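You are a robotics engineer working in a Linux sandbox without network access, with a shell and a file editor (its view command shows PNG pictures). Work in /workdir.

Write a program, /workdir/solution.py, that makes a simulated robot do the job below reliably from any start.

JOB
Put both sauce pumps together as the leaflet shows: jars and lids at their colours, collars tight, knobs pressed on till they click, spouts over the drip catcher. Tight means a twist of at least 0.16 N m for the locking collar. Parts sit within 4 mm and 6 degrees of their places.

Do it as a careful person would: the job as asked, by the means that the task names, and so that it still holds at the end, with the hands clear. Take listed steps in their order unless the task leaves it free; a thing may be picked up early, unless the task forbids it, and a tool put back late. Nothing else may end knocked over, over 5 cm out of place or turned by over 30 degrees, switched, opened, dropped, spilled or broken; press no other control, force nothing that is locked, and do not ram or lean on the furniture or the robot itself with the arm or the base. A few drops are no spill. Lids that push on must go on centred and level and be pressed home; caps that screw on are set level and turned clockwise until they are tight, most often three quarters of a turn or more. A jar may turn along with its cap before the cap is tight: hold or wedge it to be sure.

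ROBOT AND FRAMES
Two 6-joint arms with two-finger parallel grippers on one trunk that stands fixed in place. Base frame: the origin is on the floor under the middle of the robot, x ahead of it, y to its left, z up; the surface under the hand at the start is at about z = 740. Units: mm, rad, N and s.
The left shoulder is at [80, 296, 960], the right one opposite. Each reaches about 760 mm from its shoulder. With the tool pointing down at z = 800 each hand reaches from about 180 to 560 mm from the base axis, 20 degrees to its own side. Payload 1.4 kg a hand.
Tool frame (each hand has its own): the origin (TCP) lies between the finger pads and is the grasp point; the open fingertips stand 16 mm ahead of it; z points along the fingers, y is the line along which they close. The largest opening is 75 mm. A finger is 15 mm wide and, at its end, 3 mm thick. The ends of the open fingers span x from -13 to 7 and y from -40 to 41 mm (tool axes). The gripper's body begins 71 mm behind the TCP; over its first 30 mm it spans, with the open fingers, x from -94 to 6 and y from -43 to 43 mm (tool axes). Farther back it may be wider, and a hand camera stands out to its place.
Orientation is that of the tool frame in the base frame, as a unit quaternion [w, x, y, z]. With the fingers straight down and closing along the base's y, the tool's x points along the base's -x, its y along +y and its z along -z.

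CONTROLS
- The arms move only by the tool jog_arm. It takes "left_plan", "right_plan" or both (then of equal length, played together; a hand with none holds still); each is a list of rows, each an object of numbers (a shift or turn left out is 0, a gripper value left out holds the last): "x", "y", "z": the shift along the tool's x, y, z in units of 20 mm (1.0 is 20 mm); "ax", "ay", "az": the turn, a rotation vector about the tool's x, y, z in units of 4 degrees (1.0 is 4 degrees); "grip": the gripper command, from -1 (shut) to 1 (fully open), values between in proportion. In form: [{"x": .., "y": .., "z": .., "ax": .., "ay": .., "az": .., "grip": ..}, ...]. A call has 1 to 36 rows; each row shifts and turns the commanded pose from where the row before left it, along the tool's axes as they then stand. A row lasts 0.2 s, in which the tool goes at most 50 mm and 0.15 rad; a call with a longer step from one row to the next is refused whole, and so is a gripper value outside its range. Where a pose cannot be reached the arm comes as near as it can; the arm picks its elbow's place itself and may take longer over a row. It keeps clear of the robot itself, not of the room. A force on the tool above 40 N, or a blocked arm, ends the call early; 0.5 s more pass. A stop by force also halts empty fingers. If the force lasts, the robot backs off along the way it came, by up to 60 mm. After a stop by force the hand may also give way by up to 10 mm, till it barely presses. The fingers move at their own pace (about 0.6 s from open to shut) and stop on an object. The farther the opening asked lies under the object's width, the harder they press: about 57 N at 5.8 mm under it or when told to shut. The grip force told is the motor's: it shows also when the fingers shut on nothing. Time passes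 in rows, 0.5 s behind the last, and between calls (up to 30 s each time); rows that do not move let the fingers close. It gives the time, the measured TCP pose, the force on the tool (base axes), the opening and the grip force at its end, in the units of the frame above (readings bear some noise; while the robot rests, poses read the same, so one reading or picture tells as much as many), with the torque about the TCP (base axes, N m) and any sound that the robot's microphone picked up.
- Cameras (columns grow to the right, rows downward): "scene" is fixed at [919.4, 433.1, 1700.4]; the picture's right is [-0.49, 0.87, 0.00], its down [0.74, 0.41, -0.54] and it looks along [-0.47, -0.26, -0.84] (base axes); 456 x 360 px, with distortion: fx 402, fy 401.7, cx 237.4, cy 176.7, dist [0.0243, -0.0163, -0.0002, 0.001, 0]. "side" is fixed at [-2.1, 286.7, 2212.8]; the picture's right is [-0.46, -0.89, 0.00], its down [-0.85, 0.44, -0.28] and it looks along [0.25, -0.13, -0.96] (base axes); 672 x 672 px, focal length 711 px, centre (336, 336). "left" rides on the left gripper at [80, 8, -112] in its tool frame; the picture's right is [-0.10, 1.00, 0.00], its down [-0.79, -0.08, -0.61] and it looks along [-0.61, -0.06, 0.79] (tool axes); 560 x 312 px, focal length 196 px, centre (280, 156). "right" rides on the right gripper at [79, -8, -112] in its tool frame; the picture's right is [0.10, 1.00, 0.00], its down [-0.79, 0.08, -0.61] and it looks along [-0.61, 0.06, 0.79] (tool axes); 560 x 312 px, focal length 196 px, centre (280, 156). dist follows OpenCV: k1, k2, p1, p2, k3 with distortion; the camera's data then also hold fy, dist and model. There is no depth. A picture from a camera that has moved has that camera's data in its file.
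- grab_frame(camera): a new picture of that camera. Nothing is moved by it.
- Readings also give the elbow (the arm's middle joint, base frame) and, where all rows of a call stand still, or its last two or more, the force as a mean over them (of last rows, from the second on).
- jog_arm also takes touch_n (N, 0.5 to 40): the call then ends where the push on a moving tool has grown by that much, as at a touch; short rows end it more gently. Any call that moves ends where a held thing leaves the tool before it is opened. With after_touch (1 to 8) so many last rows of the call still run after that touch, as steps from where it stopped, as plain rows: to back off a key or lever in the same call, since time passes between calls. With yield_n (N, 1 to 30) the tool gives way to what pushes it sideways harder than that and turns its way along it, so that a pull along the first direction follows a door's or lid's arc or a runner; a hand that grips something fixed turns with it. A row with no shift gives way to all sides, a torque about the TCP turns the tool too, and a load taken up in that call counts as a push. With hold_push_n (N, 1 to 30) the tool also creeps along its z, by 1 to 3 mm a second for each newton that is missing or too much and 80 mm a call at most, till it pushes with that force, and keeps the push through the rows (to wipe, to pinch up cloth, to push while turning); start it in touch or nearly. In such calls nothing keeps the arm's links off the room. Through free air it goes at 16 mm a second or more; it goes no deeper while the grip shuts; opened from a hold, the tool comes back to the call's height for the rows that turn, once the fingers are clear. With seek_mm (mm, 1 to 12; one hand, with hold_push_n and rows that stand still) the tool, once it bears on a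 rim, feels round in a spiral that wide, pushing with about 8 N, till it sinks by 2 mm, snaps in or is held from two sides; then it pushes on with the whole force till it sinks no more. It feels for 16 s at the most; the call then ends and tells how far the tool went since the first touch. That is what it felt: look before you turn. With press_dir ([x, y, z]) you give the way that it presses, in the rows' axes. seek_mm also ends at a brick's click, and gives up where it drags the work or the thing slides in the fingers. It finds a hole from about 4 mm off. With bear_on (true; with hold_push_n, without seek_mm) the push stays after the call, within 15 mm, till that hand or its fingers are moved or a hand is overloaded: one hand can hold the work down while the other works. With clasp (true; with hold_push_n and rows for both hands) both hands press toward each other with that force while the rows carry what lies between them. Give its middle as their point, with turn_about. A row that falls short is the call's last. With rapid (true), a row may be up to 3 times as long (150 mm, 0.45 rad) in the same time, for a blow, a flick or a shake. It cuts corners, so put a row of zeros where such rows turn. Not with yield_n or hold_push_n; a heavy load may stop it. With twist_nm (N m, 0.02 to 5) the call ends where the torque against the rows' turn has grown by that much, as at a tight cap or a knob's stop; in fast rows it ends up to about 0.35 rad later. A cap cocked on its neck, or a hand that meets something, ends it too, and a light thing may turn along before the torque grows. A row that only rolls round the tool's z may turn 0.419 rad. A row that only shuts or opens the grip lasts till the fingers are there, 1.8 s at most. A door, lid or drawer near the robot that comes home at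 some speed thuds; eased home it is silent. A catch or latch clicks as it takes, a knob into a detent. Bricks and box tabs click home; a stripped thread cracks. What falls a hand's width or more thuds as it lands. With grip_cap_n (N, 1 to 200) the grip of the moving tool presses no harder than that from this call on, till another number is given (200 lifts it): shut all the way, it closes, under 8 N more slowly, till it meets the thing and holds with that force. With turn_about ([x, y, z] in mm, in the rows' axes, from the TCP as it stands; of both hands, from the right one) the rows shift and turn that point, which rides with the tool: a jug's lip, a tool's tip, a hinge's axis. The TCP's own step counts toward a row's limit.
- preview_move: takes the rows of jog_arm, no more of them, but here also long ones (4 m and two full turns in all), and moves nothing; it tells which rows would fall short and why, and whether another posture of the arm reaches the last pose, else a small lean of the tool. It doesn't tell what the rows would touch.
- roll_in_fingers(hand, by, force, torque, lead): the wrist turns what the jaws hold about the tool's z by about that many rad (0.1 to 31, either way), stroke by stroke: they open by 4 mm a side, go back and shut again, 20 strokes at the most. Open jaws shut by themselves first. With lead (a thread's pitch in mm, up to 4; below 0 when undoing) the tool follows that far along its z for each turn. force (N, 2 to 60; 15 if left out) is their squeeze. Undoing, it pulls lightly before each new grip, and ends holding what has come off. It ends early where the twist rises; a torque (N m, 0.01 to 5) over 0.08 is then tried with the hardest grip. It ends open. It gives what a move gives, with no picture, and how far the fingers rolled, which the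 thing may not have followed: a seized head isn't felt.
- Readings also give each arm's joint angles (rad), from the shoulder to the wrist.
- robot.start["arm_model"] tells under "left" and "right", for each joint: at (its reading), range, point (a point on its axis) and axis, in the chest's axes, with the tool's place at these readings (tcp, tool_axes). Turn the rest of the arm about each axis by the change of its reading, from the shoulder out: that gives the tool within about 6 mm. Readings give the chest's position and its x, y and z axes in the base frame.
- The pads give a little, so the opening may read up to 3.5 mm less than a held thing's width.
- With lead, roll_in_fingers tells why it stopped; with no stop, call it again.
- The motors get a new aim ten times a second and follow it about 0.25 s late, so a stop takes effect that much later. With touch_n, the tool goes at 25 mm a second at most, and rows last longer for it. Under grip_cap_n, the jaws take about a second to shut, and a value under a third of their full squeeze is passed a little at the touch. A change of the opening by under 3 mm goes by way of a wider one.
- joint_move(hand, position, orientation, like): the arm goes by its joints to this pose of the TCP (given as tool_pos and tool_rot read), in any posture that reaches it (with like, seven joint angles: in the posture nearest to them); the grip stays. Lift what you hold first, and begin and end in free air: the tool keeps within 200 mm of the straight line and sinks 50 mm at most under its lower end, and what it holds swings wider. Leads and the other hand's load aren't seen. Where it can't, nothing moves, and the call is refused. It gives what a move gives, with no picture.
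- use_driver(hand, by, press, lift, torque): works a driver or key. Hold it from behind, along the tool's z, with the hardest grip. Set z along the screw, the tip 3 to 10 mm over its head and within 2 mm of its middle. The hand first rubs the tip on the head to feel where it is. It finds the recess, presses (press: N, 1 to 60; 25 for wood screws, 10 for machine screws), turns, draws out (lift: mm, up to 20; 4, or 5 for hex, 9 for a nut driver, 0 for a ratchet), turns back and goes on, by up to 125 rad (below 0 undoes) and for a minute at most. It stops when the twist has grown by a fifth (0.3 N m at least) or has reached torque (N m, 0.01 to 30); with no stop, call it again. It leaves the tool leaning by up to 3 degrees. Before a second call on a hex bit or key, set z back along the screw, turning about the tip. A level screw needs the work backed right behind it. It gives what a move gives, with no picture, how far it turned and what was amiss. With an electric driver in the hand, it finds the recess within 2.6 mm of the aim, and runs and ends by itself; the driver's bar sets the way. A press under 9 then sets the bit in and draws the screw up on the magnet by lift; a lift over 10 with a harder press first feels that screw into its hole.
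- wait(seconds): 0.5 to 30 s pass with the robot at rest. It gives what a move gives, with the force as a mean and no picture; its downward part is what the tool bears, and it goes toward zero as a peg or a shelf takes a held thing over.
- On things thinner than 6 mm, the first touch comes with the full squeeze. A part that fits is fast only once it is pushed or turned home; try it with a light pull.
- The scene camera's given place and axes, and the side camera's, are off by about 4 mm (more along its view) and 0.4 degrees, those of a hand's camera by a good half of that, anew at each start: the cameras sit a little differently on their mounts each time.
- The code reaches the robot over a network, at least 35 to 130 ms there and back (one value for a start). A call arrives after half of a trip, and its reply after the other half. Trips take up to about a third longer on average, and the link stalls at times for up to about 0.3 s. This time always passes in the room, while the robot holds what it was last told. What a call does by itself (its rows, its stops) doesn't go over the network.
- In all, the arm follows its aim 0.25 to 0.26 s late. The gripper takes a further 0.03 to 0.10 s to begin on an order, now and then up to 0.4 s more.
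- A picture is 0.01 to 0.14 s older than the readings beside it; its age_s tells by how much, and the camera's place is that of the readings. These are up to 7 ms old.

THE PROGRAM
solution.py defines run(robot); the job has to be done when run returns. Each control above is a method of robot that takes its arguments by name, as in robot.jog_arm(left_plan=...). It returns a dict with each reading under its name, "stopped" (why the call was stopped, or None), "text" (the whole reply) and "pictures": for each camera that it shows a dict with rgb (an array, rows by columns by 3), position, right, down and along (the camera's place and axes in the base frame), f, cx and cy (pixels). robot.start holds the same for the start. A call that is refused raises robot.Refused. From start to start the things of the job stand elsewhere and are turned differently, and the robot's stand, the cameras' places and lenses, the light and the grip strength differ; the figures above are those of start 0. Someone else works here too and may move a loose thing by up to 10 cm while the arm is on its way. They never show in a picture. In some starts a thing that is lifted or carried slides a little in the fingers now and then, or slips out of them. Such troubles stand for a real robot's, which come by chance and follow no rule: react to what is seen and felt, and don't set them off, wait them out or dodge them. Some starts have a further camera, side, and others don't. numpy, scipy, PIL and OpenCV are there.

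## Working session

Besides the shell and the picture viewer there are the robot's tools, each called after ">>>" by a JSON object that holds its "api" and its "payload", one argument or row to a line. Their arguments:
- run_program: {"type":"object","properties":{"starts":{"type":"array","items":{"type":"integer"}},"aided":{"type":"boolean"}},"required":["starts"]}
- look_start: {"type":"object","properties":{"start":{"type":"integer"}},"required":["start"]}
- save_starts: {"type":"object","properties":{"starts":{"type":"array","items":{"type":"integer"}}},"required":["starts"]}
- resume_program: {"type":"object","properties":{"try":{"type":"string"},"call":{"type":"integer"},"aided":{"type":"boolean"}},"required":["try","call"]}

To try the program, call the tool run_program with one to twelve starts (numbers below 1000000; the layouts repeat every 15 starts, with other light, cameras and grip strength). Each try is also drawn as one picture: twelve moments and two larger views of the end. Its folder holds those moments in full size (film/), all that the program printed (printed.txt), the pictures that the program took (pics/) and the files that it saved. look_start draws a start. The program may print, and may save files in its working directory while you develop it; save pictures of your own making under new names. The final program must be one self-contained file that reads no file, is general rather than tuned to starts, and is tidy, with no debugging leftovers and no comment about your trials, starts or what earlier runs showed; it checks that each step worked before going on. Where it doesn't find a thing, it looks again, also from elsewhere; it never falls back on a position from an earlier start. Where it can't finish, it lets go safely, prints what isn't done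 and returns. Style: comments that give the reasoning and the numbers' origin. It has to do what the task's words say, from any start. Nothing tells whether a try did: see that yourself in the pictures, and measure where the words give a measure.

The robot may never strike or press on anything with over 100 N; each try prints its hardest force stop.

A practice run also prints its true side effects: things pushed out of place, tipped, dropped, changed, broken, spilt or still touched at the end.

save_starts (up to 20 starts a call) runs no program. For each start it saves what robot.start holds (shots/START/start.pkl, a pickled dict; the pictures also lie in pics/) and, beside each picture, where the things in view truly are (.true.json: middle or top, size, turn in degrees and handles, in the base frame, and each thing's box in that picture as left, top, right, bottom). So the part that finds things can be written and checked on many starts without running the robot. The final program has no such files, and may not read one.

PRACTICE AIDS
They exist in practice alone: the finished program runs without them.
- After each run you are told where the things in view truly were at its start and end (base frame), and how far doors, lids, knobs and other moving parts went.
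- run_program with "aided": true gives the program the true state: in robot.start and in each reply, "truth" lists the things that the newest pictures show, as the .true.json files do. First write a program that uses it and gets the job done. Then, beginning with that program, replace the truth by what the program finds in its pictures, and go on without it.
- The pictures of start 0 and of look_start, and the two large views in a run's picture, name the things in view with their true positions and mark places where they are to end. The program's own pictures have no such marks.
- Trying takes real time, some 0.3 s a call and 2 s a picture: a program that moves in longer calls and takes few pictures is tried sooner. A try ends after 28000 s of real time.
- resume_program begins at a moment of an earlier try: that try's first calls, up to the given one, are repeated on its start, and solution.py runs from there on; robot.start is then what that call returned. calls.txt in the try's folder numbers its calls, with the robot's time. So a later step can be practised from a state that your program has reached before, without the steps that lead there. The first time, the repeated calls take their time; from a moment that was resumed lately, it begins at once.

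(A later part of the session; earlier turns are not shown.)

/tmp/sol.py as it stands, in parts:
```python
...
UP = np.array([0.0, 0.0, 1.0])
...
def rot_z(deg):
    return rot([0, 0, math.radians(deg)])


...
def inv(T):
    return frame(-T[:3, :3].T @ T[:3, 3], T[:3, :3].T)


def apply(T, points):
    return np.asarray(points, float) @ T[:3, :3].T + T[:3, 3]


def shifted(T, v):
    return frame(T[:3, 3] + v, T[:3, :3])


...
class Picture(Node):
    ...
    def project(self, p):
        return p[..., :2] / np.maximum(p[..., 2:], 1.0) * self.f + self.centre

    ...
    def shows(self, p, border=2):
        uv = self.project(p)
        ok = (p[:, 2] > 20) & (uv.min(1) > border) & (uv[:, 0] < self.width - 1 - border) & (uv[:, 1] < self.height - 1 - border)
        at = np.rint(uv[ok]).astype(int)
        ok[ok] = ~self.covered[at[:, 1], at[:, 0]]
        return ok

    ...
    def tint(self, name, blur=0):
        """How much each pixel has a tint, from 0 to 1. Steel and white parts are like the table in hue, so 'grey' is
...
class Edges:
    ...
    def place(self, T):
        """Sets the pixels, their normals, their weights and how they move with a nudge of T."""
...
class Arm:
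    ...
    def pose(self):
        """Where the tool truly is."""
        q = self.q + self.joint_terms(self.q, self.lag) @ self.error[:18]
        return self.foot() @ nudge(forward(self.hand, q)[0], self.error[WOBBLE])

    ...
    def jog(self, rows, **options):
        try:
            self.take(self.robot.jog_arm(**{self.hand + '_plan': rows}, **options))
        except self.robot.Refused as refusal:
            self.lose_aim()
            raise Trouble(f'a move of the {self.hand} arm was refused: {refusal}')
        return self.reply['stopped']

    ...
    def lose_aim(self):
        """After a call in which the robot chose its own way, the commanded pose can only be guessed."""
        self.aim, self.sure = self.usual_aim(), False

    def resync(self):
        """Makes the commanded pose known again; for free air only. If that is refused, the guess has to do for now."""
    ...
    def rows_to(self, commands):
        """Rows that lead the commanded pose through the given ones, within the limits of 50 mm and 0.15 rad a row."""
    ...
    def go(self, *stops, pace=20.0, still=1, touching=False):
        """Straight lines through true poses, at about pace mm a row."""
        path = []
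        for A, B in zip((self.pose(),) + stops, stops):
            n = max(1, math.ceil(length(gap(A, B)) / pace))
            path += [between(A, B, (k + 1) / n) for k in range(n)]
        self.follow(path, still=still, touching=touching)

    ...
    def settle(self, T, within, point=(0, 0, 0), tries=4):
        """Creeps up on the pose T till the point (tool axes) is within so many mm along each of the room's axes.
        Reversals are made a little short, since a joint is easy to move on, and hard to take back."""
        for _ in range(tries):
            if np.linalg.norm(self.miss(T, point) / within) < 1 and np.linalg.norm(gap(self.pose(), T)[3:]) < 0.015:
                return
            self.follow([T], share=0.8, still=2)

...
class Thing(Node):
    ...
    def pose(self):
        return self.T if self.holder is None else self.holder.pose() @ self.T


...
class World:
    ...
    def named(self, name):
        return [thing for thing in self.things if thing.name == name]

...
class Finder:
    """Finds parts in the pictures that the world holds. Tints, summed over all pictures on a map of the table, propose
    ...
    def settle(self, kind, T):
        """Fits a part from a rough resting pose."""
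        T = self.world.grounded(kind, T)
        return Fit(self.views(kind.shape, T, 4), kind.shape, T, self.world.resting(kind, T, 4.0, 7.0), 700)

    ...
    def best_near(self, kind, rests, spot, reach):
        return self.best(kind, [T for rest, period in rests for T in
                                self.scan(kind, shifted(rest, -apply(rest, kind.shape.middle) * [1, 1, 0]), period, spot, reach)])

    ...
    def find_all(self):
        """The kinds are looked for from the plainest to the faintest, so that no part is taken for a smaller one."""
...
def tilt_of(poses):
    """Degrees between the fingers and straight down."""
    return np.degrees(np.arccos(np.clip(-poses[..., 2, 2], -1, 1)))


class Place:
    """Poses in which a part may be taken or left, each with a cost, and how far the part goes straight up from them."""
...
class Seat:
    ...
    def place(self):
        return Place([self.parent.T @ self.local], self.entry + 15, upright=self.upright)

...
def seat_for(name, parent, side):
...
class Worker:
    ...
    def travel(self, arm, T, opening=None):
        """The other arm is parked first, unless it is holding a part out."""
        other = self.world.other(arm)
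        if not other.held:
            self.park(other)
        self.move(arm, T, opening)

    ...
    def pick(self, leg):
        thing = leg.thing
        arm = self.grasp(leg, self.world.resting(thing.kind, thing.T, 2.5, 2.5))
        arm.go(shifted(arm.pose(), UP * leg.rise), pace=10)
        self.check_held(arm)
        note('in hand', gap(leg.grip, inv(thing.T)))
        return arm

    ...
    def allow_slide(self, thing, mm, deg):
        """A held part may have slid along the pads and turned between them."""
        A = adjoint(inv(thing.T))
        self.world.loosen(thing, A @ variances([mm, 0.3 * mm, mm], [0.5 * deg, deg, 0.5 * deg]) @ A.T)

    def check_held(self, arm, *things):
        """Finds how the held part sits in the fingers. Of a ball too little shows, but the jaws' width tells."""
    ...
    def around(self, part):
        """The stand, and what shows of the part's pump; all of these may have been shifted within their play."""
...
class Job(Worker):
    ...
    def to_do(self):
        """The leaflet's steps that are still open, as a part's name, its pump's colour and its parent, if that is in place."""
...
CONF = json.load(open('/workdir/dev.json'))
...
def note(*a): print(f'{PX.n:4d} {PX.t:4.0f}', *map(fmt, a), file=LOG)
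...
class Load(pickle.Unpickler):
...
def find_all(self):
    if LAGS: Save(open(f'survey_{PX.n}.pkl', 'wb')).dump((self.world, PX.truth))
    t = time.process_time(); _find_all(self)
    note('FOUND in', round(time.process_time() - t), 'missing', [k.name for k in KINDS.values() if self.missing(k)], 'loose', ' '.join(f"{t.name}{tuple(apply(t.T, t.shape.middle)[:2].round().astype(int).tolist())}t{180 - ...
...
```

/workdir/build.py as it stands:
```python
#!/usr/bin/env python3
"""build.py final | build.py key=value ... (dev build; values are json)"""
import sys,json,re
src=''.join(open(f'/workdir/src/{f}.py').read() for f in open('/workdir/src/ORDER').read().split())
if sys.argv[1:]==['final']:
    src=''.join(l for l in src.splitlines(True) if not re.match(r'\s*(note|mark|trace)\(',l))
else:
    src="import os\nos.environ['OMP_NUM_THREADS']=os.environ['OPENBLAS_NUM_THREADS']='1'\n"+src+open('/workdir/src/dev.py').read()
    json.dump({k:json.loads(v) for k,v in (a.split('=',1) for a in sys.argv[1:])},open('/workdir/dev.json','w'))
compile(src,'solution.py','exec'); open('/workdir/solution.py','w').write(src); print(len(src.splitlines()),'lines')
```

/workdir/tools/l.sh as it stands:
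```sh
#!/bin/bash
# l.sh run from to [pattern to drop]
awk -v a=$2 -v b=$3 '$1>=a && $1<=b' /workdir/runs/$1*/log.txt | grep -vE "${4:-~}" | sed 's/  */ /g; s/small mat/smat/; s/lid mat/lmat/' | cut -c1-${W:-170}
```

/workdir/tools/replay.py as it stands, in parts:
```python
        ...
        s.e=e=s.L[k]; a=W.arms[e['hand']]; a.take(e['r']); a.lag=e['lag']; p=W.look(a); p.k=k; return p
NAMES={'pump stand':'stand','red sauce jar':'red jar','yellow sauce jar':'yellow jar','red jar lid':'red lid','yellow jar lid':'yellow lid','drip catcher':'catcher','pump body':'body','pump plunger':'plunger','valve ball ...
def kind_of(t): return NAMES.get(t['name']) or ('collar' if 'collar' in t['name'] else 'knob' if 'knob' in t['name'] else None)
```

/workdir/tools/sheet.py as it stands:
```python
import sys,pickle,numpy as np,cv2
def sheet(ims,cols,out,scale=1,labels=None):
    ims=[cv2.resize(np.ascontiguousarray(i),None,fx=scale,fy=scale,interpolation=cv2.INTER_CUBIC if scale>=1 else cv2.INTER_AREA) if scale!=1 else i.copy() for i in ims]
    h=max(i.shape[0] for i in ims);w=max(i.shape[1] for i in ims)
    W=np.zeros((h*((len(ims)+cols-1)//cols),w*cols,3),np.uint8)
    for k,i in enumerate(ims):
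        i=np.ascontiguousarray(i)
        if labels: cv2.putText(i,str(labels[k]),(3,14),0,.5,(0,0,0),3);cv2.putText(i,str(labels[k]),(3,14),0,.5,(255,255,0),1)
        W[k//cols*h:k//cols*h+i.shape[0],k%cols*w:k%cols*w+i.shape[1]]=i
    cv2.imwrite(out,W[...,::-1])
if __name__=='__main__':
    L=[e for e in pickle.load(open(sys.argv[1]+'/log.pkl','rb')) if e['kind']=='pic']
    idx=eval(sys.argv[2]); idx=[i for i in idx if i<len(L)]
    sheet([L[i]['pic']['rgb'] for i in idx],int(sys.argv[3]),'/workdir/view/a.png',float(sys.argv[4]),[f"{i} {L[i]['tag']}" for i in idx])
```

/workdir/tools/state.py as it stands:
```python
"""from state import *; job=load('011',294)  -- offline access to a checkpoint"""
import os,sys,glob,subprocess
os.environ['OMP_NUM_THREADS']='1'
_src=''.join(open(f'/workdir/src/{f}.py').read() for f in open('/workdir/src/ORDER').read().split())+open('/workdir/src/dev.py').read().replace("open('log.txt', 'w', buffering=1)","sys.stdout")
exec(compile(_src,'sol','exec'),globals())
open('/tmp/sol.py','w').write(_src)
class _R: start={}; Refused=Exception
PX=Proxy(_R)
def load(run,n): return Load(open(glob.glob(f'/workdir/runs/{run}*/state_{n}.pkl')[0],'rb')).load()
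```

View /workdir/view/a.png

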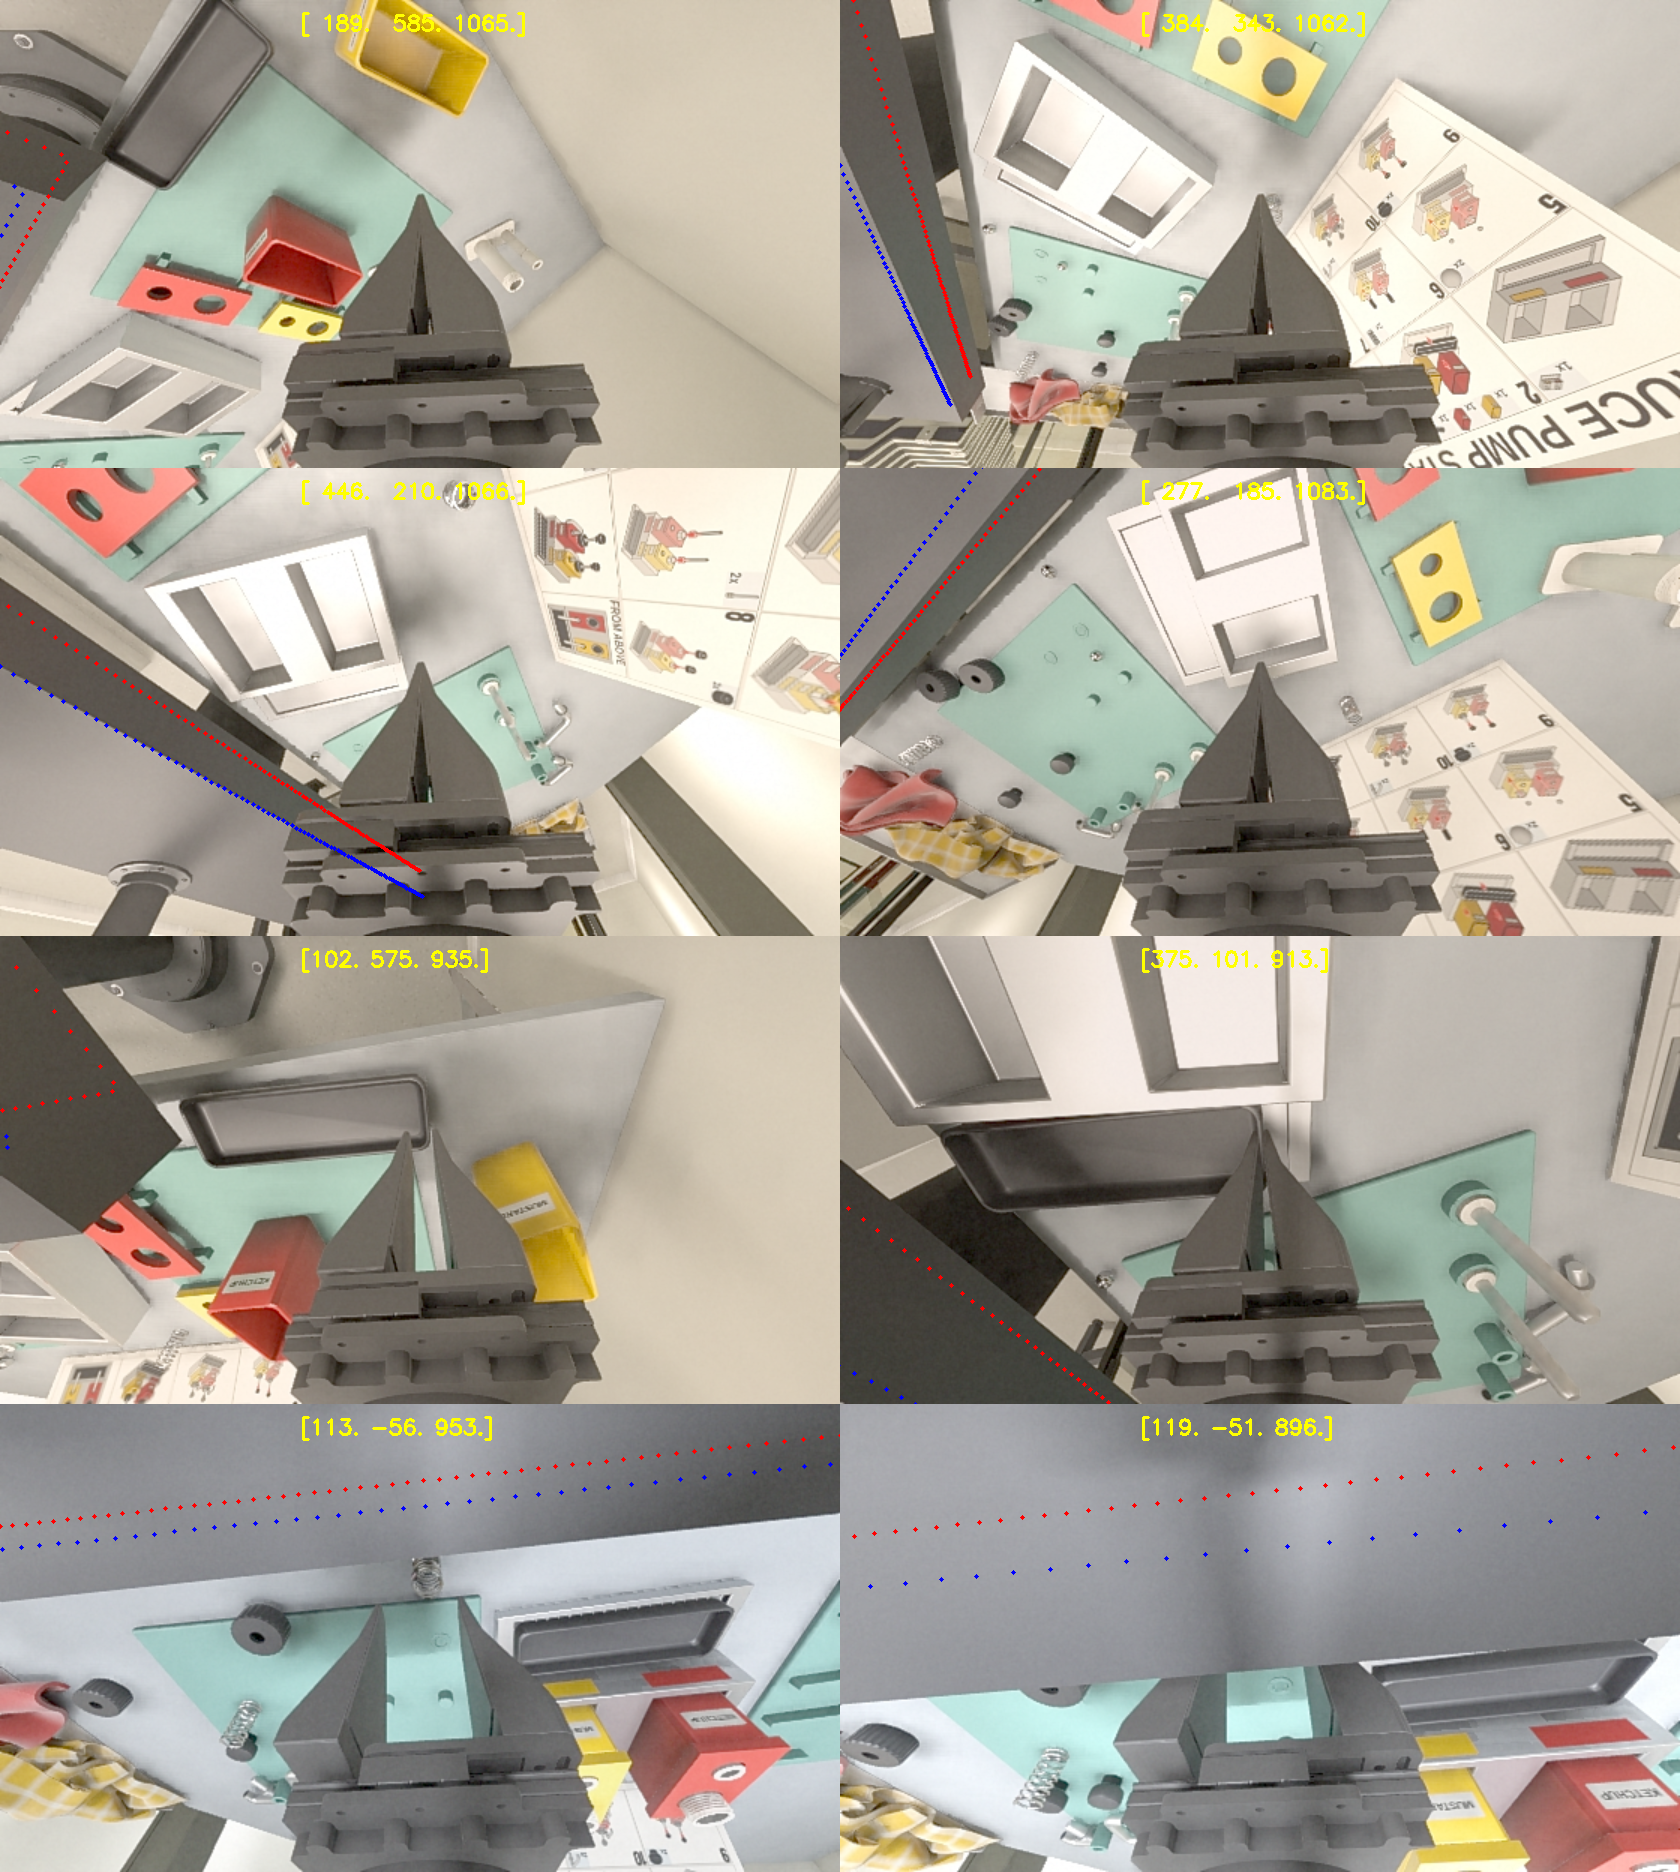

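```bash
cd /workdir/tools; cat > fnd.py <<'EOF'
"""fnd.py run call kind x y z : rerun the finder on a saved survey, trace one kind, and crop all pictures round a point"""
from state import *
run,n,kind=sys.argv[1:4]; at=np.array([float(v) for v in sys.argv[4:7]])
W,truth=Load(open(glob.glob(f'/workdir/runs/{run}*/survey_{n}.pkl')[0],'rb')).load()
CONF['trace']=0; _f=Finder.find
def find(s,k):
    CONF['trace']=k.name==kind
    if k.name==kind and len(at):
        ims=[]
        for p in s.pictures:
            c=apply(inv(p.T),at[None])
            if p.shows(c)[0]:
                u,v=p.project(c)[0]; r=max(int(3*k.shape.radius*p.f/c[0,2]),14)
                get=lambda im: cv2.resize(cv2.getRectSubPix(im,(2*r,2*r),(u,v)),(200,200),interpolation=cv2.INTER_CUBIC)
                t=(255*p.tint(k.tint)).astype(np.uint8); b=(255*p.tint('bright')).astype(np.uint8)
                im=np.vstack([get(p.rgb),get(np.dstack([t,b,np.uint8(s.explained[p])*200]))]); cv2.putText(im,f'{p.arm.hand[0]} {np.linalg.norm(c):.0f}',(3,15),0,.5,(255,0,0),2); ims.append((np.linalg.norm(c),im))
        ims=[im for _,im in sorted(ims,key=lambda a:a[0])[:8]]
        cv2.imwrite('/workdir/view/a.png',np.hstack(ims)[...,::-1])
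        print('direct'); s.best_near(k,k.rests,at[:2],8); print('search')
    _f(s,k); CONF['trace']=0
Finder.find=find
Finder(W).find_all()
EOF
python3 fnd.py 025_start8 40 ball 533 -130 755 | sed 's/  */ /g; s/ 0 0 ~//' | paste -sd' ' | cut -c1-1500
```

```text
direct  ball [(534, -130, 0, 0.64)]  tint 0.95 search  [ 292. -164.] 0.83  ball [(290, -165, 0, 0.76)]  tint 1.00  tint 1.00  ball [(290, -165, 0, 0.76)]  tint 1.00  [ 588. -124.] 0.62  ball [(574, -112, 0, 0.21)]  [ 324. -440.] 0.60  ball [(309, -431, 0, 0.13)]  [320. 484.] 0.57  ball [(332, 492, 0, 0.11)]  [364. 484.] 0.55  ball [(377, 487, 0, 0.15)]  [ 716. -372.] 0.53  ball [(720, -382, 0, 0.08)]  [ 632. -436.] 0.53  ball [(642, -439, 0, 0.14)]  [288. 280.] 0.53  ball [(273, 278, 0, 0.25)]  [ 736. -356.] 0.52  ball [(741, -367, 0, 0.09)]  [ 480. -252.] 0.52  ball [(470, -253, 0, 0.89)]  [340. 480.] 0.52  ball [(355, 476, 0, 0.3)]  [ 536. -340.] 0.51  ball [(550, -345, 0, 0.68)]  0 0 FOUND in 18 missing ['ball'] loose redjar(348,448)t0 yellowjar(323,599)t5 redlid(309,317)t0 yellowlid(451,336)t0 stand(374,104)t0 catcher(243,469)t0 body(542,561)t6 body(616,449)t0 collar(315,-402)t0 collar(242,-197)t2 knob(393,-227)t0 knob(396,-285)t0 plunger(490,-49)t0 plunger(491,-120)t0 spout(503,-235)t94 spout(516,-330)t90 spring(342,-256)t0 spring(198,-62)t0 ball(290,-165)t0
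```

View /workdir/view/a.png

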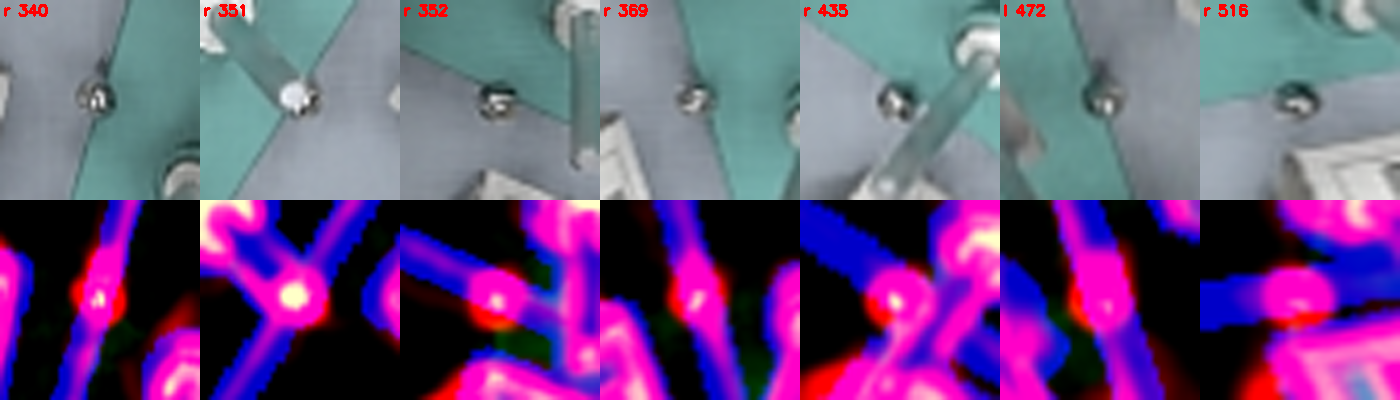

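```bash
cd /workdir; W=140 bash tools/l.sh 025_start10 711 716 "MARK"; W=140 bash tools/l.sh 025_start10 780 785 "MARK"; W=140 bash tools/l.sh 025_start10 823 832 "MARK|FOUND"; echo; W=130 bash tools/l.sh 025_start11 272 345 "MARK|fit|circled"; python3 tools/looks.py 025_start10 "[715,784,826]" 3 3 "(180,30,380,230)"; cp view/a.png view/b.png;  python3 tools/looks.py 025_start11 "[279,281,283,289,291,293,297,299,301]" 3 3 "(180,60,380,220)"
```

```text
 711 1112 fit smat:0.70/415/s1.1 stand:0.59/111/s1.2 body:0.67/60/s0.4 yellow jar:0.25/11/s1.0! yellow lid:0.82/199/s1.3 plunger:0.38/44/s0.
 711 1112 COLLAR 1071.71 [ 0.5 20.7 91. ]
 711 1112 LEG knob [ 413.2 -257.2 748.3] right True False 1.40 30.40
 715 1118 fit smat:0.59/344/s1.6 knob:0.02/104/s0.3!
 715 1118 TROUBLE the knob was lost from sight
 781 1209 fit smat:0.67/319/s1.5 knob:0.41/98/s2.8
 781 1209 change [-5.9 1.6 -1.5][ 0.2 -1.4 -0.1]
 782 1211 at [ 0.2 -0.5 0.7]
 783 1211 fit smat:0.57/288/s1.2 knob:0.20/99/s0.9!
 784 1213 TROUBLE the knob was lost from sight
 823 1264 LEG knob [ 411.9 -367.5 747.4] right True False 0.50 30.40
 826 1273 fit smat:0.64/265/s1.2 knob:0.65/91/s2.4
 826 1273 change [ 0.6 0. -0.1][-1.7 -6. 0.8]
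 827 1275 at [-2.6 -1. -1.2]
 828 1275 fit smat:0.59/239/s1.4 knob:0.56/102/s2.5
 828 1275 seen [-2.2 -0.3 -2.2]
 829 1277 settled [-0.5 -0.2 -0.8]
 830 1278 width 29.40 30.40 52.00
 832 1279 fit smat:0.65/328/s1.4 knob:0.61/68/s1.0
 832 1279 in hand [ 0.4 -0. 0.9][0.5 0.5 0.6]

 272 373 settled [-0. 0.4 -0.9]
 273 374 width 19.50 20.20 53.00
 275 375 in hand [0. 0. 0.7][-0.3 0.2 -0.3]
 279 381 over [ 0.5 -0.1 5.4]
 280 383 sank 9.50 [-0.6 -0. 8.4] [ 1.1 -0.7 7.8]
 286 394 over [ 0.4 -0.2 3.9]
 287 396 sank 9.50 [ 1.6 -0.8 7.5] [ 3.1 -0.6 7.1]
 296 412 over [ 0.2 -1. 4.3]
 297 414 sank 9.50 [ 0.1 -0.8 7.9] [ 0.4 -1. 6. ]
 306 429 over [ 0.8 -0.5 5.9]
 307 431 sank 9.50 [1.4 1.5 7.3] [ 2.1 -1. 8.2]
 314 444 over [-0.3 0.2 3.4]
 315 446 sank 9.50 [-0. 0.2 7.6] [ 2.9 -0.6 7.6]
 319 456 TROUBLE the spring would not go in
 322 464 down [-0.1 1.2 1.3]
 325 466 LEG spring [359.9 -35.7 770.5] left True False 0.30 20.20
 328 471 change [-0.6 -0.4 0.1][-0. -0. 0.]
 329 474 at [2. 0.8 1.5]
 330 474 seen [2.3 1.3 1.4]
 331 475 settled [0.1 0.2 0.7]
 332 476 width 19.20 20.20 53.20
 334 477 in hand [-0.4 0. -0.6][-0.3 1. -0.1]
 338 484 over [ 0.5 -0.1 5.3]
 339 486 sank 9.50 [0.8 0.1 7.4] [ 6.5 -1.2 4.2]
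```

View /workdir/view/b.png

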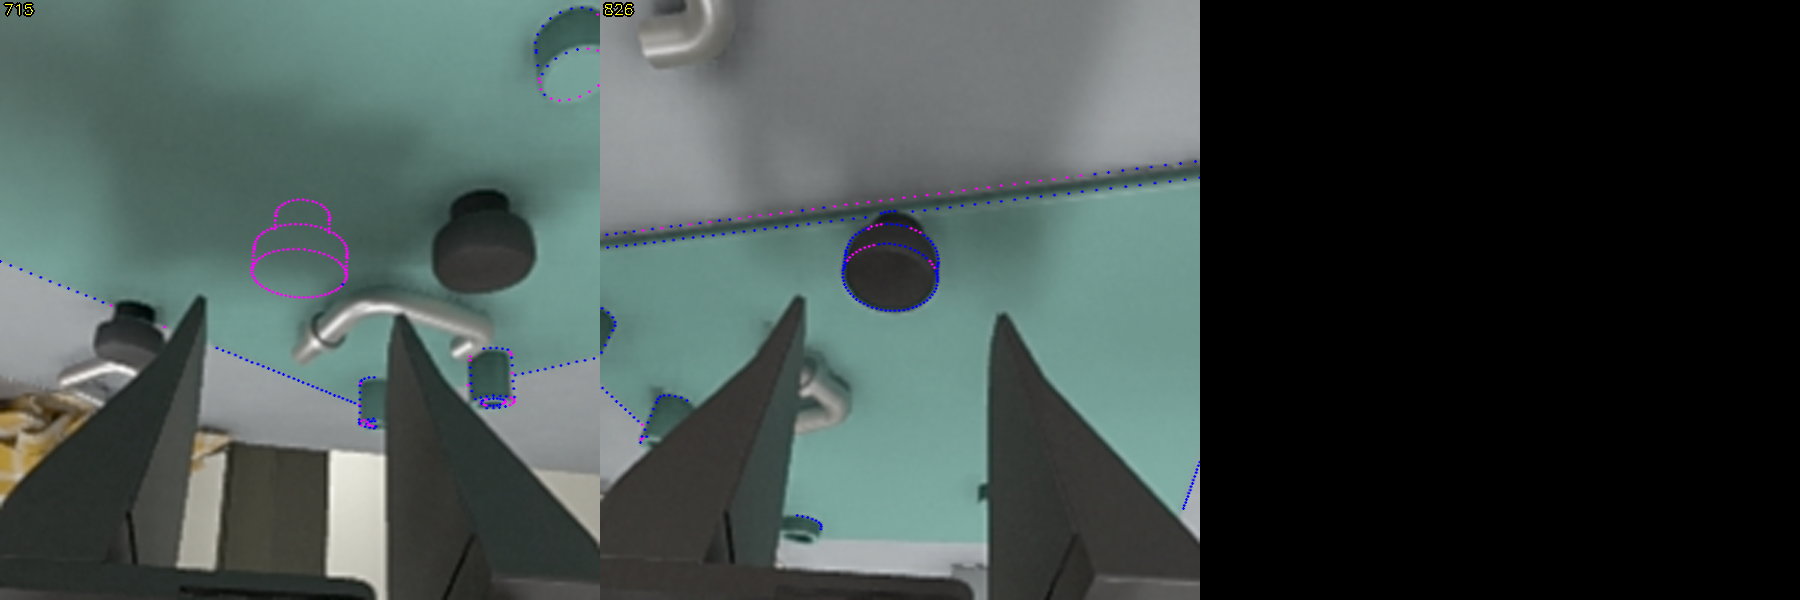

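```bash
cd /workdir; W=170 bash tools/l.sh 025_start11 276 284 "MARK"; W=170 bash tools/l.sh 025_start11 335 346 "MARK";  grep -hE "LEG|sank|circled" runs/025_start{8,10,11,12,14}/log.txt | awk '/LEG/{n=$4; if(n=="red"||n=="yellow")n=$5; L[n]++} /circled/{C[n]++} END{for(k in L) printf "%s %d/%d  ", k, C[k], L[k]}'; python3 tools/looks.py 025_start11 "[277,279,286,336,338]" 3 4 "(205,70,355,200)"
```

```text
 277 379 fit lmat:0.60/273/s1.5 stand:0.66/250/s2.2 body:0.73/122/s1.1 red jar:0.43/16/s1.5! red lid:0.74/226/s1.0 spring:0.51/51/s0.8
 279 381 fit lmat:0.64/271/s1.3 stand:0.69/266/s1.6 body:0.67/119/s0.7 red jar:0.63/15/s1.4! red lid:0.71/226/s0.8 spring:0.53/52/s0.5
 279 381 over [ 0.5 -0.1 5.4]
 280 383 sank 9.50 [-0.6 -0. 8.4] [ 1.1 -0.7 7.8]
 281 386 circled [-0.3 -0.4 8.1] [ 1.6 -0.4 7.6]
 282 389 circled [-0.1 -0.5 8.1] [ 4.3 -0.2 8.3]
 283 392 circled [ 0.2 -0.4 8.1] [2.9 0.1 7.7]
 336 483 fit lmat:0.58/380/s1.3 stand:0.78/88/s2.8 body:0.72/120/s0.8 red jar:0.66/20/s1.2! red lid:0.68/183/s1.7 spring:0.51/52/s0.9
 338 484 fit lmat:0.57/380/s1.1 stand:0.72/92/s1.6 body:0.67/114/s0.3 red jar:0.59/24/s1.2 red lid:0.75/157/s1.5 spring:0.50/51/s0.4
 338 484 over [ 0.5 -0.1 5.3]
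 339 486 sank 9.50 [0.8 0.1 7.4] [ 6.5 -1.2 4.2]
 340 489 circled [1.2 2.3 7.1] [ 2.7 -0.4 0.9]
 341 492 circled [ 3.9 -2.3 8.1] [ 4.4 -0.2 2.7]
 342 495 circled [ 0.3 -3. 8. ] [ 5.6 -0.5 3.6]
 345 498 fit lmat:0.57/379/s0.4 stand:0.77/89/s1.4 body:0.69/117/s2.0 red jar:0.78/7/s0.4! red lid:0.77/180/s1.1 spring:0.52/51/s0.3
jar 1/10  ball 0/10  catcher 27/11  lid 0/10  body 1/11  spout 3/15  plunger 1/9  knob 0/10  spring 38/15  collar 0/14  
```

View /workdir/view/a.png

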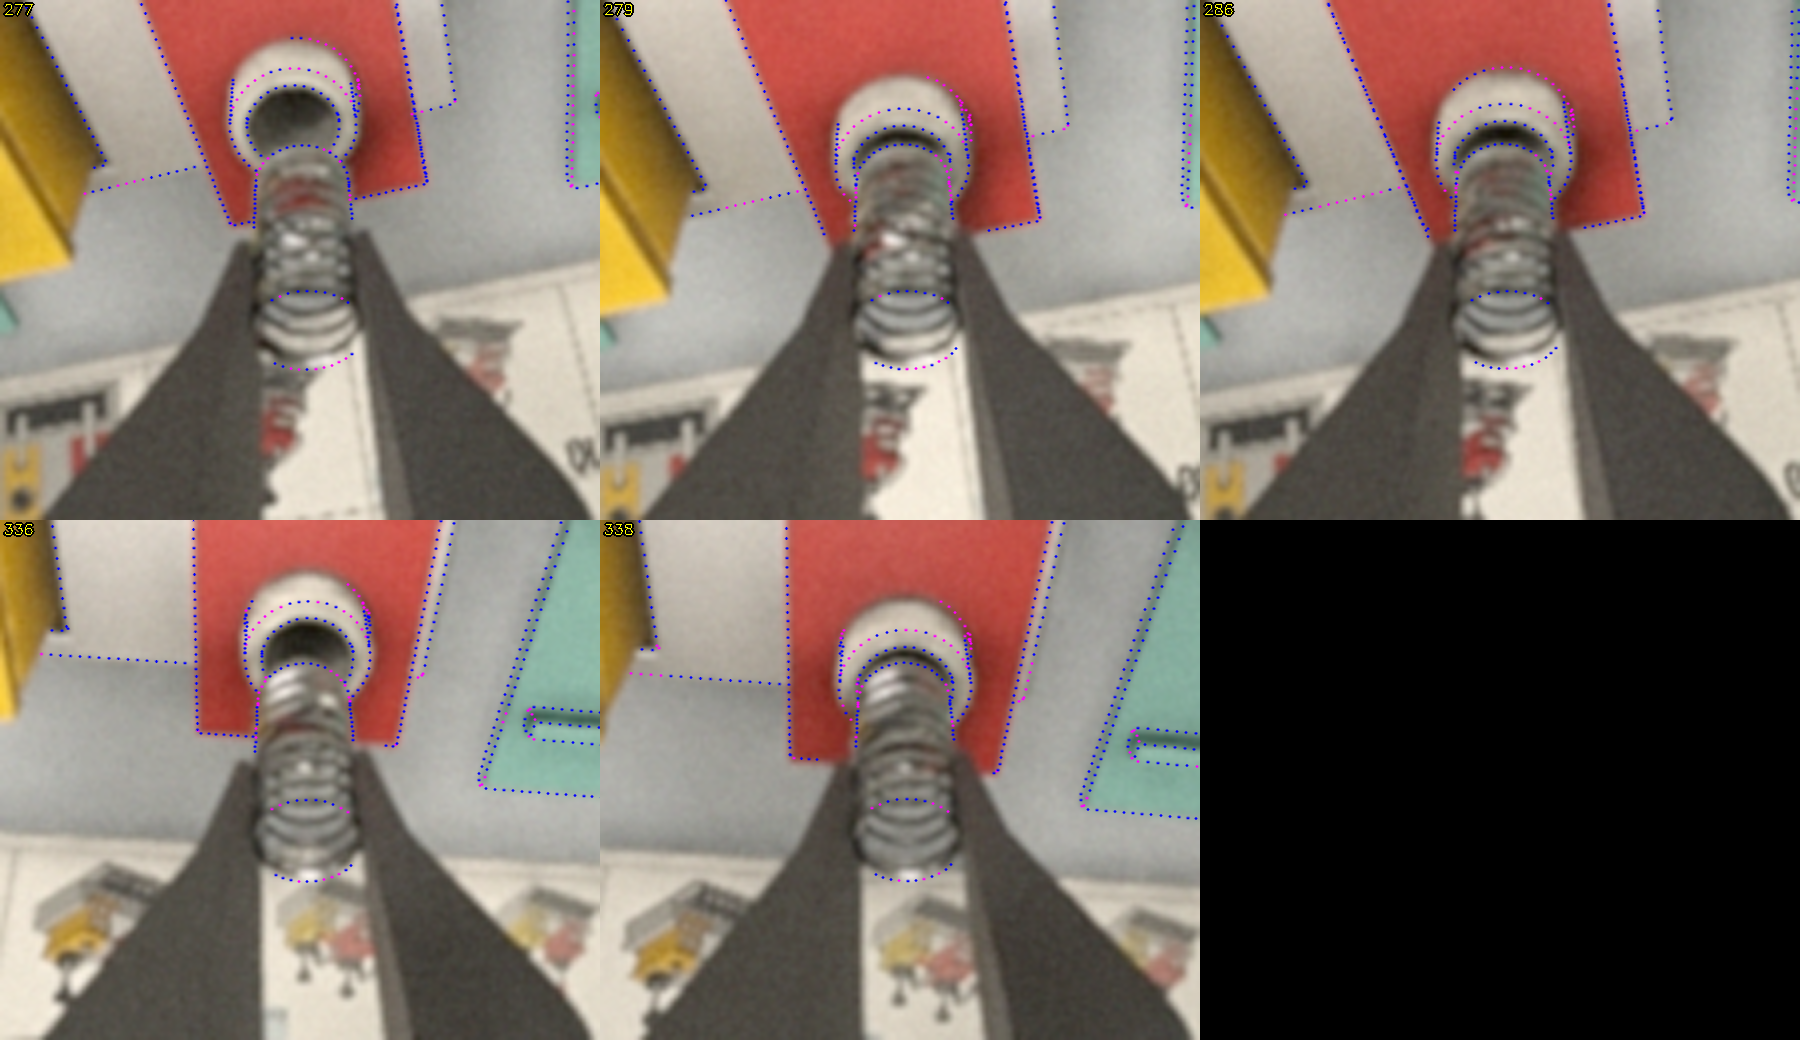

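```bash
cd /workdir/tools; cat > t1.py <<'EOF'
from state import *
def show(run,n,name='spring'):
    D=pickle.load(open(f'/workdir/runs/{run}/looks/{n}.pkl','rb'))
    S=[T for k,T,h,_ in D['things'] if k==name and h][0]; B=min([T for k,T,h,_ in D['things'] if k=='body'],key=lambda T:np.linalg.norm(apply(inv(T),S[:3,3])[:2]-[0,20]))
    est=apply(inv(B),S[:3,3])-[0,20,0]
    tb=[t for t in D['truth'] if t['name']=='pump body']; ts=[t for t in D['truth'] if name in t['name']]
    ts=max(ts,key=lambda t:t['centre'][2]); tb=min(tb,key=lambda t:np.linalg.norm(np.subtract(t['centre'],ts['centre'])))
    loc=rot_z(-tb['yaw'])@np.subtract(ts['centre'],tb['centre'])+[0,-20,51.5]
    print(n,'est',est,'tilt',round(180-tilt_of(inv(B)@S),1),'true',loc,ts['tilt'],tb['tilt'],'cam',apply(inv(B),[0,0,0])-[0,20,0])
print([t for t in pickle.load(open('/workdir/runs/025_start11/looks/279.pkl','rb'))['truth'] if 'spring' in t['name'] or 'body' in t['name']][:2])
for n in sorted(int(f.split('/')[-1][:-4]) for f in glob.glob('/workdir/runs/025_start11/looks/*.pkl')):
    if 276<n<400:
        try: show('025_start11',n)
        except Exception as e: pass
EOF
python3 t1.py; W=130 bash l.sh 025_start11 345 385 "MARK|fit|circled" | head -20
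```

```text
[{'name': 'pump body', 'centre': [460.0, 154.0, 804.0], 'size': [46.0, 96.0, 104.0], 'yaw': -90.0, 'tilt': 0, 'foot_top_z': [752.0, 856.0]}, {'name': 'pump spring', 'centre': [481.0, -152.0, 770.0], 'size': [21.0, 21.0, 45.0], 'yaw': -12.0, 'tilt': 0, 'foot_top_z': [748.0, 793.0]}]
277 est [ -1.    2.1 147. ] tilt 0.5 true [ -1.    2.  146.5] 1 0 cam [-23.1 -95.1 267.4]
279 est [  0.1   0.1 131.9] tilt 0.2 true [  0.   -1.  131.5] 0 0 cam [-22.8 -98.7 251.1]
286 est [  0.8   1.9 130.5] tilt 0.2 true [  0.    0.  130.5] 0 0 cam [-23.  -97.3 249.5]
293 est [  0.3  -3.9 130.6] tilt 0.9 true [  0.   -4.  131.5] 0 0 cam [ -23.6 -102.9  249.7]
303 est [  2.4   3.  132.7] tilt 0.2 true [  3.    2.  133.5] 1 0 cam [-21.9 -98.1 250.2]
313 est [ -0.6  -4.5 133.5] tilt 1.0 true [ -1.   -5.  134.5] 1 0 cam [ -25.1 -105.3  251.2]
334 est [ 187.3 -121.2   33.8] tilt 0.3 true [ 185.  -124.    37.5] 0 0 cam [  92.2 -101.8  158.1]
336 est [  1.3   0.4 144.1] tilt 0.2 true [  1.    0.  144.5] 2 0 cam [ 11.3 -96.  268.8]
338 est [  0.3  -0.  131.8] tilt 0.1 true [  0.   -1.  132.5] 2 0 cam [ 10.7 -95.9 256.9]
345 est [ -1.1   3.1 131.3] tilt 0.3 true [ -0.4   1.  131.5] 2 0 cam [  9.9 -91.9 257.1]
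364 est [303.2   5.3  36.2] tilt 1.6 true [ 0.7  0.  47.5] 0 0 cam [ 209.6 -103.8   88.4]
366 est [  1.9   3.8 137.4] tilt 1.2 true [  5.    1.  138.5] 3 0 cam [103.3 -95.1 195.9]
368 est [  1.8   1.  129.7] tilt 0.4 true [  5.   -2.  130.5] 2 0 cam [105.6 -96.4 186.5]
378 est [ -0.3   2.3 133.4] tilt 0.2 true [  3.    0.  134.5] 2 0 cam [104.2 -94.4 190.2]
 348 502 over [-0.5 0.1 3.1]
 349 504 sank 9.50 [ 0.2 -0.7 -0.7] [ 0. -0.4 0.2]
 350 505 sank 0.50 [ 0.5 -0.2 1.2] [ 4.2 -0.5 0.9]
 351 506 sank -4 [ 0.8 -0.5 1.6] [ 1.2 -0.4 1.3]
 353 509 HEARD set()
 353 509 LEG spring [ 482.5 -156.7 769.8] left True False 2.00 20.20
 356 513 change [ 0.2 0.1 -0.2][ 0. 0. -0.]
 357 515 at [-1.6 2.9 -1.6]
 358 515 seen [-1.9 3.1 -1.6]
 361 519 settled [0.6 0.7 0.3]
 362 520 width 19.50 20.20 52.80
 364 521 in hand [ 0.6 -0. -0.6][0. 1.4 0.2]
 371 532 over [-0.8 -0.2 3.6]
 372 534 sank 9.50 [ 3.1 -1.8 7.9] [ 1.2 -2.3 5.6]
 380 548 over [0.4 0.7 3.5]
 381 550 sank 9.50 [ 2. -0.1 7.6] [ 1.3 -1.4 5.9]
 385 560 sank 0.50 [2. 0.7 3. ] [-5.1 1.9 -0.6]
```

```bash
cd /workdir; ls exp; grep -l seek exp/* src/* 2>/dev/null; grep -il "seek" runs/*/log.txt runs/*/calls.txt 2>/dev/null | head
```

```text
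capture.py
collar1.py
collar2.py
collar3.py
fix6.py
knob1.py
servo.py
servo2.py
servo3.py
exp/capture.py
```

```bash
cd /workdir; for f in runs/02[0-5]*/log.txt; do awk -v f=$(dirname $f | cut -d/ -f2) '/ LEG /{n=$4; if(n=="red"||n=="yellow")n=$5; if(s!="")print s; s=""} / over /{ if(s=="") s=n" "f":"; s=s" O"} /circled/{s=s"c"} /HEARD|SITS/{if(s!="")print s; s=""}' $f; done | awk '{n[$1]++; if($0 ~ /c( |$)|O O/ && $0 ~ /Oc|O O/) print} END{for(k in n) printf "%s:%d ",k,n[k]}'
```

```text
knob 021_start6: Occc
lid 024_start0: Occc
catcher 024_start1: Occ
jar 024_start3: Occc O
spring 024_start3: Occc O
jar 024_start7: Occc Occc O
catcher 025_start10: Occc Occc O
catcher 025_start10: Occc Occccc Occc Occc Occc
catcher 025_start10: Oc
spring 025_start10: Occc O
jar 025_start11: Oc
spring 025_start11: Occc Occc Occc Occc Occc
spring 025_start11: Occc O
spring 025_start11: Occc Occc
plunger 025_start11: Oc
body 025_start12: Oc
spring 025_start12: Occc
spring 025_start12: Occ
spout 025_start12: Occ
spring 025_start14: Occc Occc
spout 025_start14: Oc
catcher 025_start8: Occc
catcher 025_start9: Oc
jar:20 ball:14 catcher:19 lid:18 body:18 plunger:10 spout:10 knob:10 spring:12 collar:9 
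```

```bash
cd /workdir; cat exp/capture.py; grep -c . runs/025_start11/calls.txt; sed -n 280,283p runs/025_start11/calls.txt | cut -c1-300
```

```text
def main(job):
    w=job.world
    body=[b for b in w.named('body') if b.parent.name=='red jar'][0]
    seat=seat_for('plunger',body); thing=job.loose('plunger')
    leg=job.planner.leg(thing,seat.place()); arm=job.pick(leg)
    local=seat.locals[leg.choice]; foot=np.zeros(3)
    def tool(h,off=(0,0)): return shifted(seat.parent.T@local@leg.last_turn,np.array([off[0],off[1],h]))@inv(thing.T)
    def miss(h=0): return arm.miss(tool(h),apply(thing.T@inv(leg.last_turn),foot))
    def look(): job.allow_slide(thing,.3,.5); job.check_held(arm,*job.around(seat))
    job.travel(arm,tool(seat.entry+15)); look()
    note('tool axes',arm.pose()[:3,0].round(2),arm.pose()[:3,2].round(2))
    E=seat.entry; k=0
    for r in (1.0,2.0,3.0):
        for a in (0,90,180,270):
            off=r*np.array([math.cos(math.radians(a)),math.sin(math.radians(a))])
            arm.go(tool(E+12,off),pace=8,still=0); arm.go(tool(E+4,off),pace=4); look()
            arm.settle(tool(E+3,off),np.array([.6,.6,3]),apply(thing.T@inv(leg.last_turn),foot),tries=3)
            m0=miss(E)
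            arm.go(tool(E-8,off),pace=3)
            m=miss(E); note('TRY',r,a,'hover',m0,'end',m,arm.force,'IN' if m[2]<-4.5 else 'BLOCKED')
            if m[2]>=-4.5:
                k+=1
                if k%3==0:
                    arm.jog([{'x':0.0}]*3,hold_push_n=4,seek_mm=10,press_dir=[float(v) for v in -arm.read[2,:3]]); arm.lose_aim()
                    note('  SEEK',miss(E),arm.force,arm.reply['stopped'])
                else:
                    base=arm.aim.copy()
                    for amp in ((3,5,7,9) if k%3==1 else (5,8,11)):
                        n=8 if k%3==1 else 12
                        pts=[shifted(base,amp*np.array([math.cos(t),math.sin(t),0])) for t in np.arange(n)*2*math.pi/n]+[base]
                        arm.run(arm.rows_to(pts))
                        note('  WIG',amp,miss(E),arm.force)
                        if miss(E)[2]<-4.5: break
            arm.go(shifted(arm.pose(),UP*(12-miss(E)[2])),pace=6,still=0)
            if not arm.sure: arm.resync()
main(job)
723
280 383.0 s jog_arm
281 385.9 s jog_arm
282 388.7 s jog_arm
283 391.6 s jog_arm
```

```bash
cd /workdir; ls runs/025_start11/state_* | sed 's/.*state_//; s/.pkl//' | sort -n | paste -sd' '; cat > exp/seek1.py <<'EOF'
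def main(job):
    w=job.world
    name,colour,parent=job.to_do()[0]
    seat=seat_for(name,parent,-1); thing=min([t for t in w.named(name) if not t.parent],key=lambda t:np.linalg.norm((t.T-parent.T@seat.local)[:2,3]))
    leg=job.planner.leg(thing,Place([thing.T],thing.rise),seat.place()); job.legs={leg.hand:leg}; arm=job.pick(leg)
    def tool(h,off=(0,0)): return shifted(seat.parent.T@seat.local@leg.last_turn,np.array([off[0],off[1],h]))@inv(thing.T)
    def foot(): return apply(thing.T@inv(leg.last_turn),UP*thing.shape.low[2])
    def miss(h=0): return arm.miss(tool(h),foot())
    def look(): job.allow_slide(thing,.4,.7); job.check_held(arm,*job.around(seat.parent))
    job.travel(arm,tool(seat.entry+15)); look()
    E=seat.entry; k=0
    for r,a in ((1.5,0),(1.5,90),(1.5,180),(1.5,270),(3,45),(3,135),(3,225),(3,315),(2,0),(2,90),(2,180),(2,270)):
            off=r*np.array([math.cos(math.radians(a)),math.sin(math.radians(a))])
            arm.go(tool(E+5,off),pace=6); look()
            arm.settle(tool(E+4,off),np.array([.9,.9,4]),foot(),tries=2)
            m0=miss(E)
            arm.go(tool(E-3.5,off),pace=3,touching=True)
            m=miss(E); note('TRY',r,a,'hover',m0,'end',m,arm.force)
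            k+=1
            if k%3:
                t=PX.t; arm.jog([{'x':0.0}]*3,hold_push_n=4,seek_mm=6,press_dir=[float(v) for v in -arm.pose()[2,:3]]); arm.lose_aim()
                note('  SEEK',round(PX.t-t),miss(E),arm.force)
            else:
                base=arm.aim.copy()
                for amp in (4,7,10):
                    arm.run(arm.rows_to([shifted(base,amp*rot_z(t)[:,0]) for t in range(0,750,30)]+[base]))
                    note('  WIG',amp,miss(E),arm.force)
                    if miss(E)[2]<-3: break
            arm.go(shifted(arm.pose(),UP*(12-miss(E)[2])),pace=6,still=0)
            if not arm.sure: arm.resync()
main(job)
EOF
./build.py resume='["025_start11",266]' script='"/workdir/exp/seek1.py"' trace=0
```

```text
40 56 70 91 113 139 164 189 209 230 245 266 319 353 388 413 439 462 515 533 554 602 622 640 681 722
2690 lines
```

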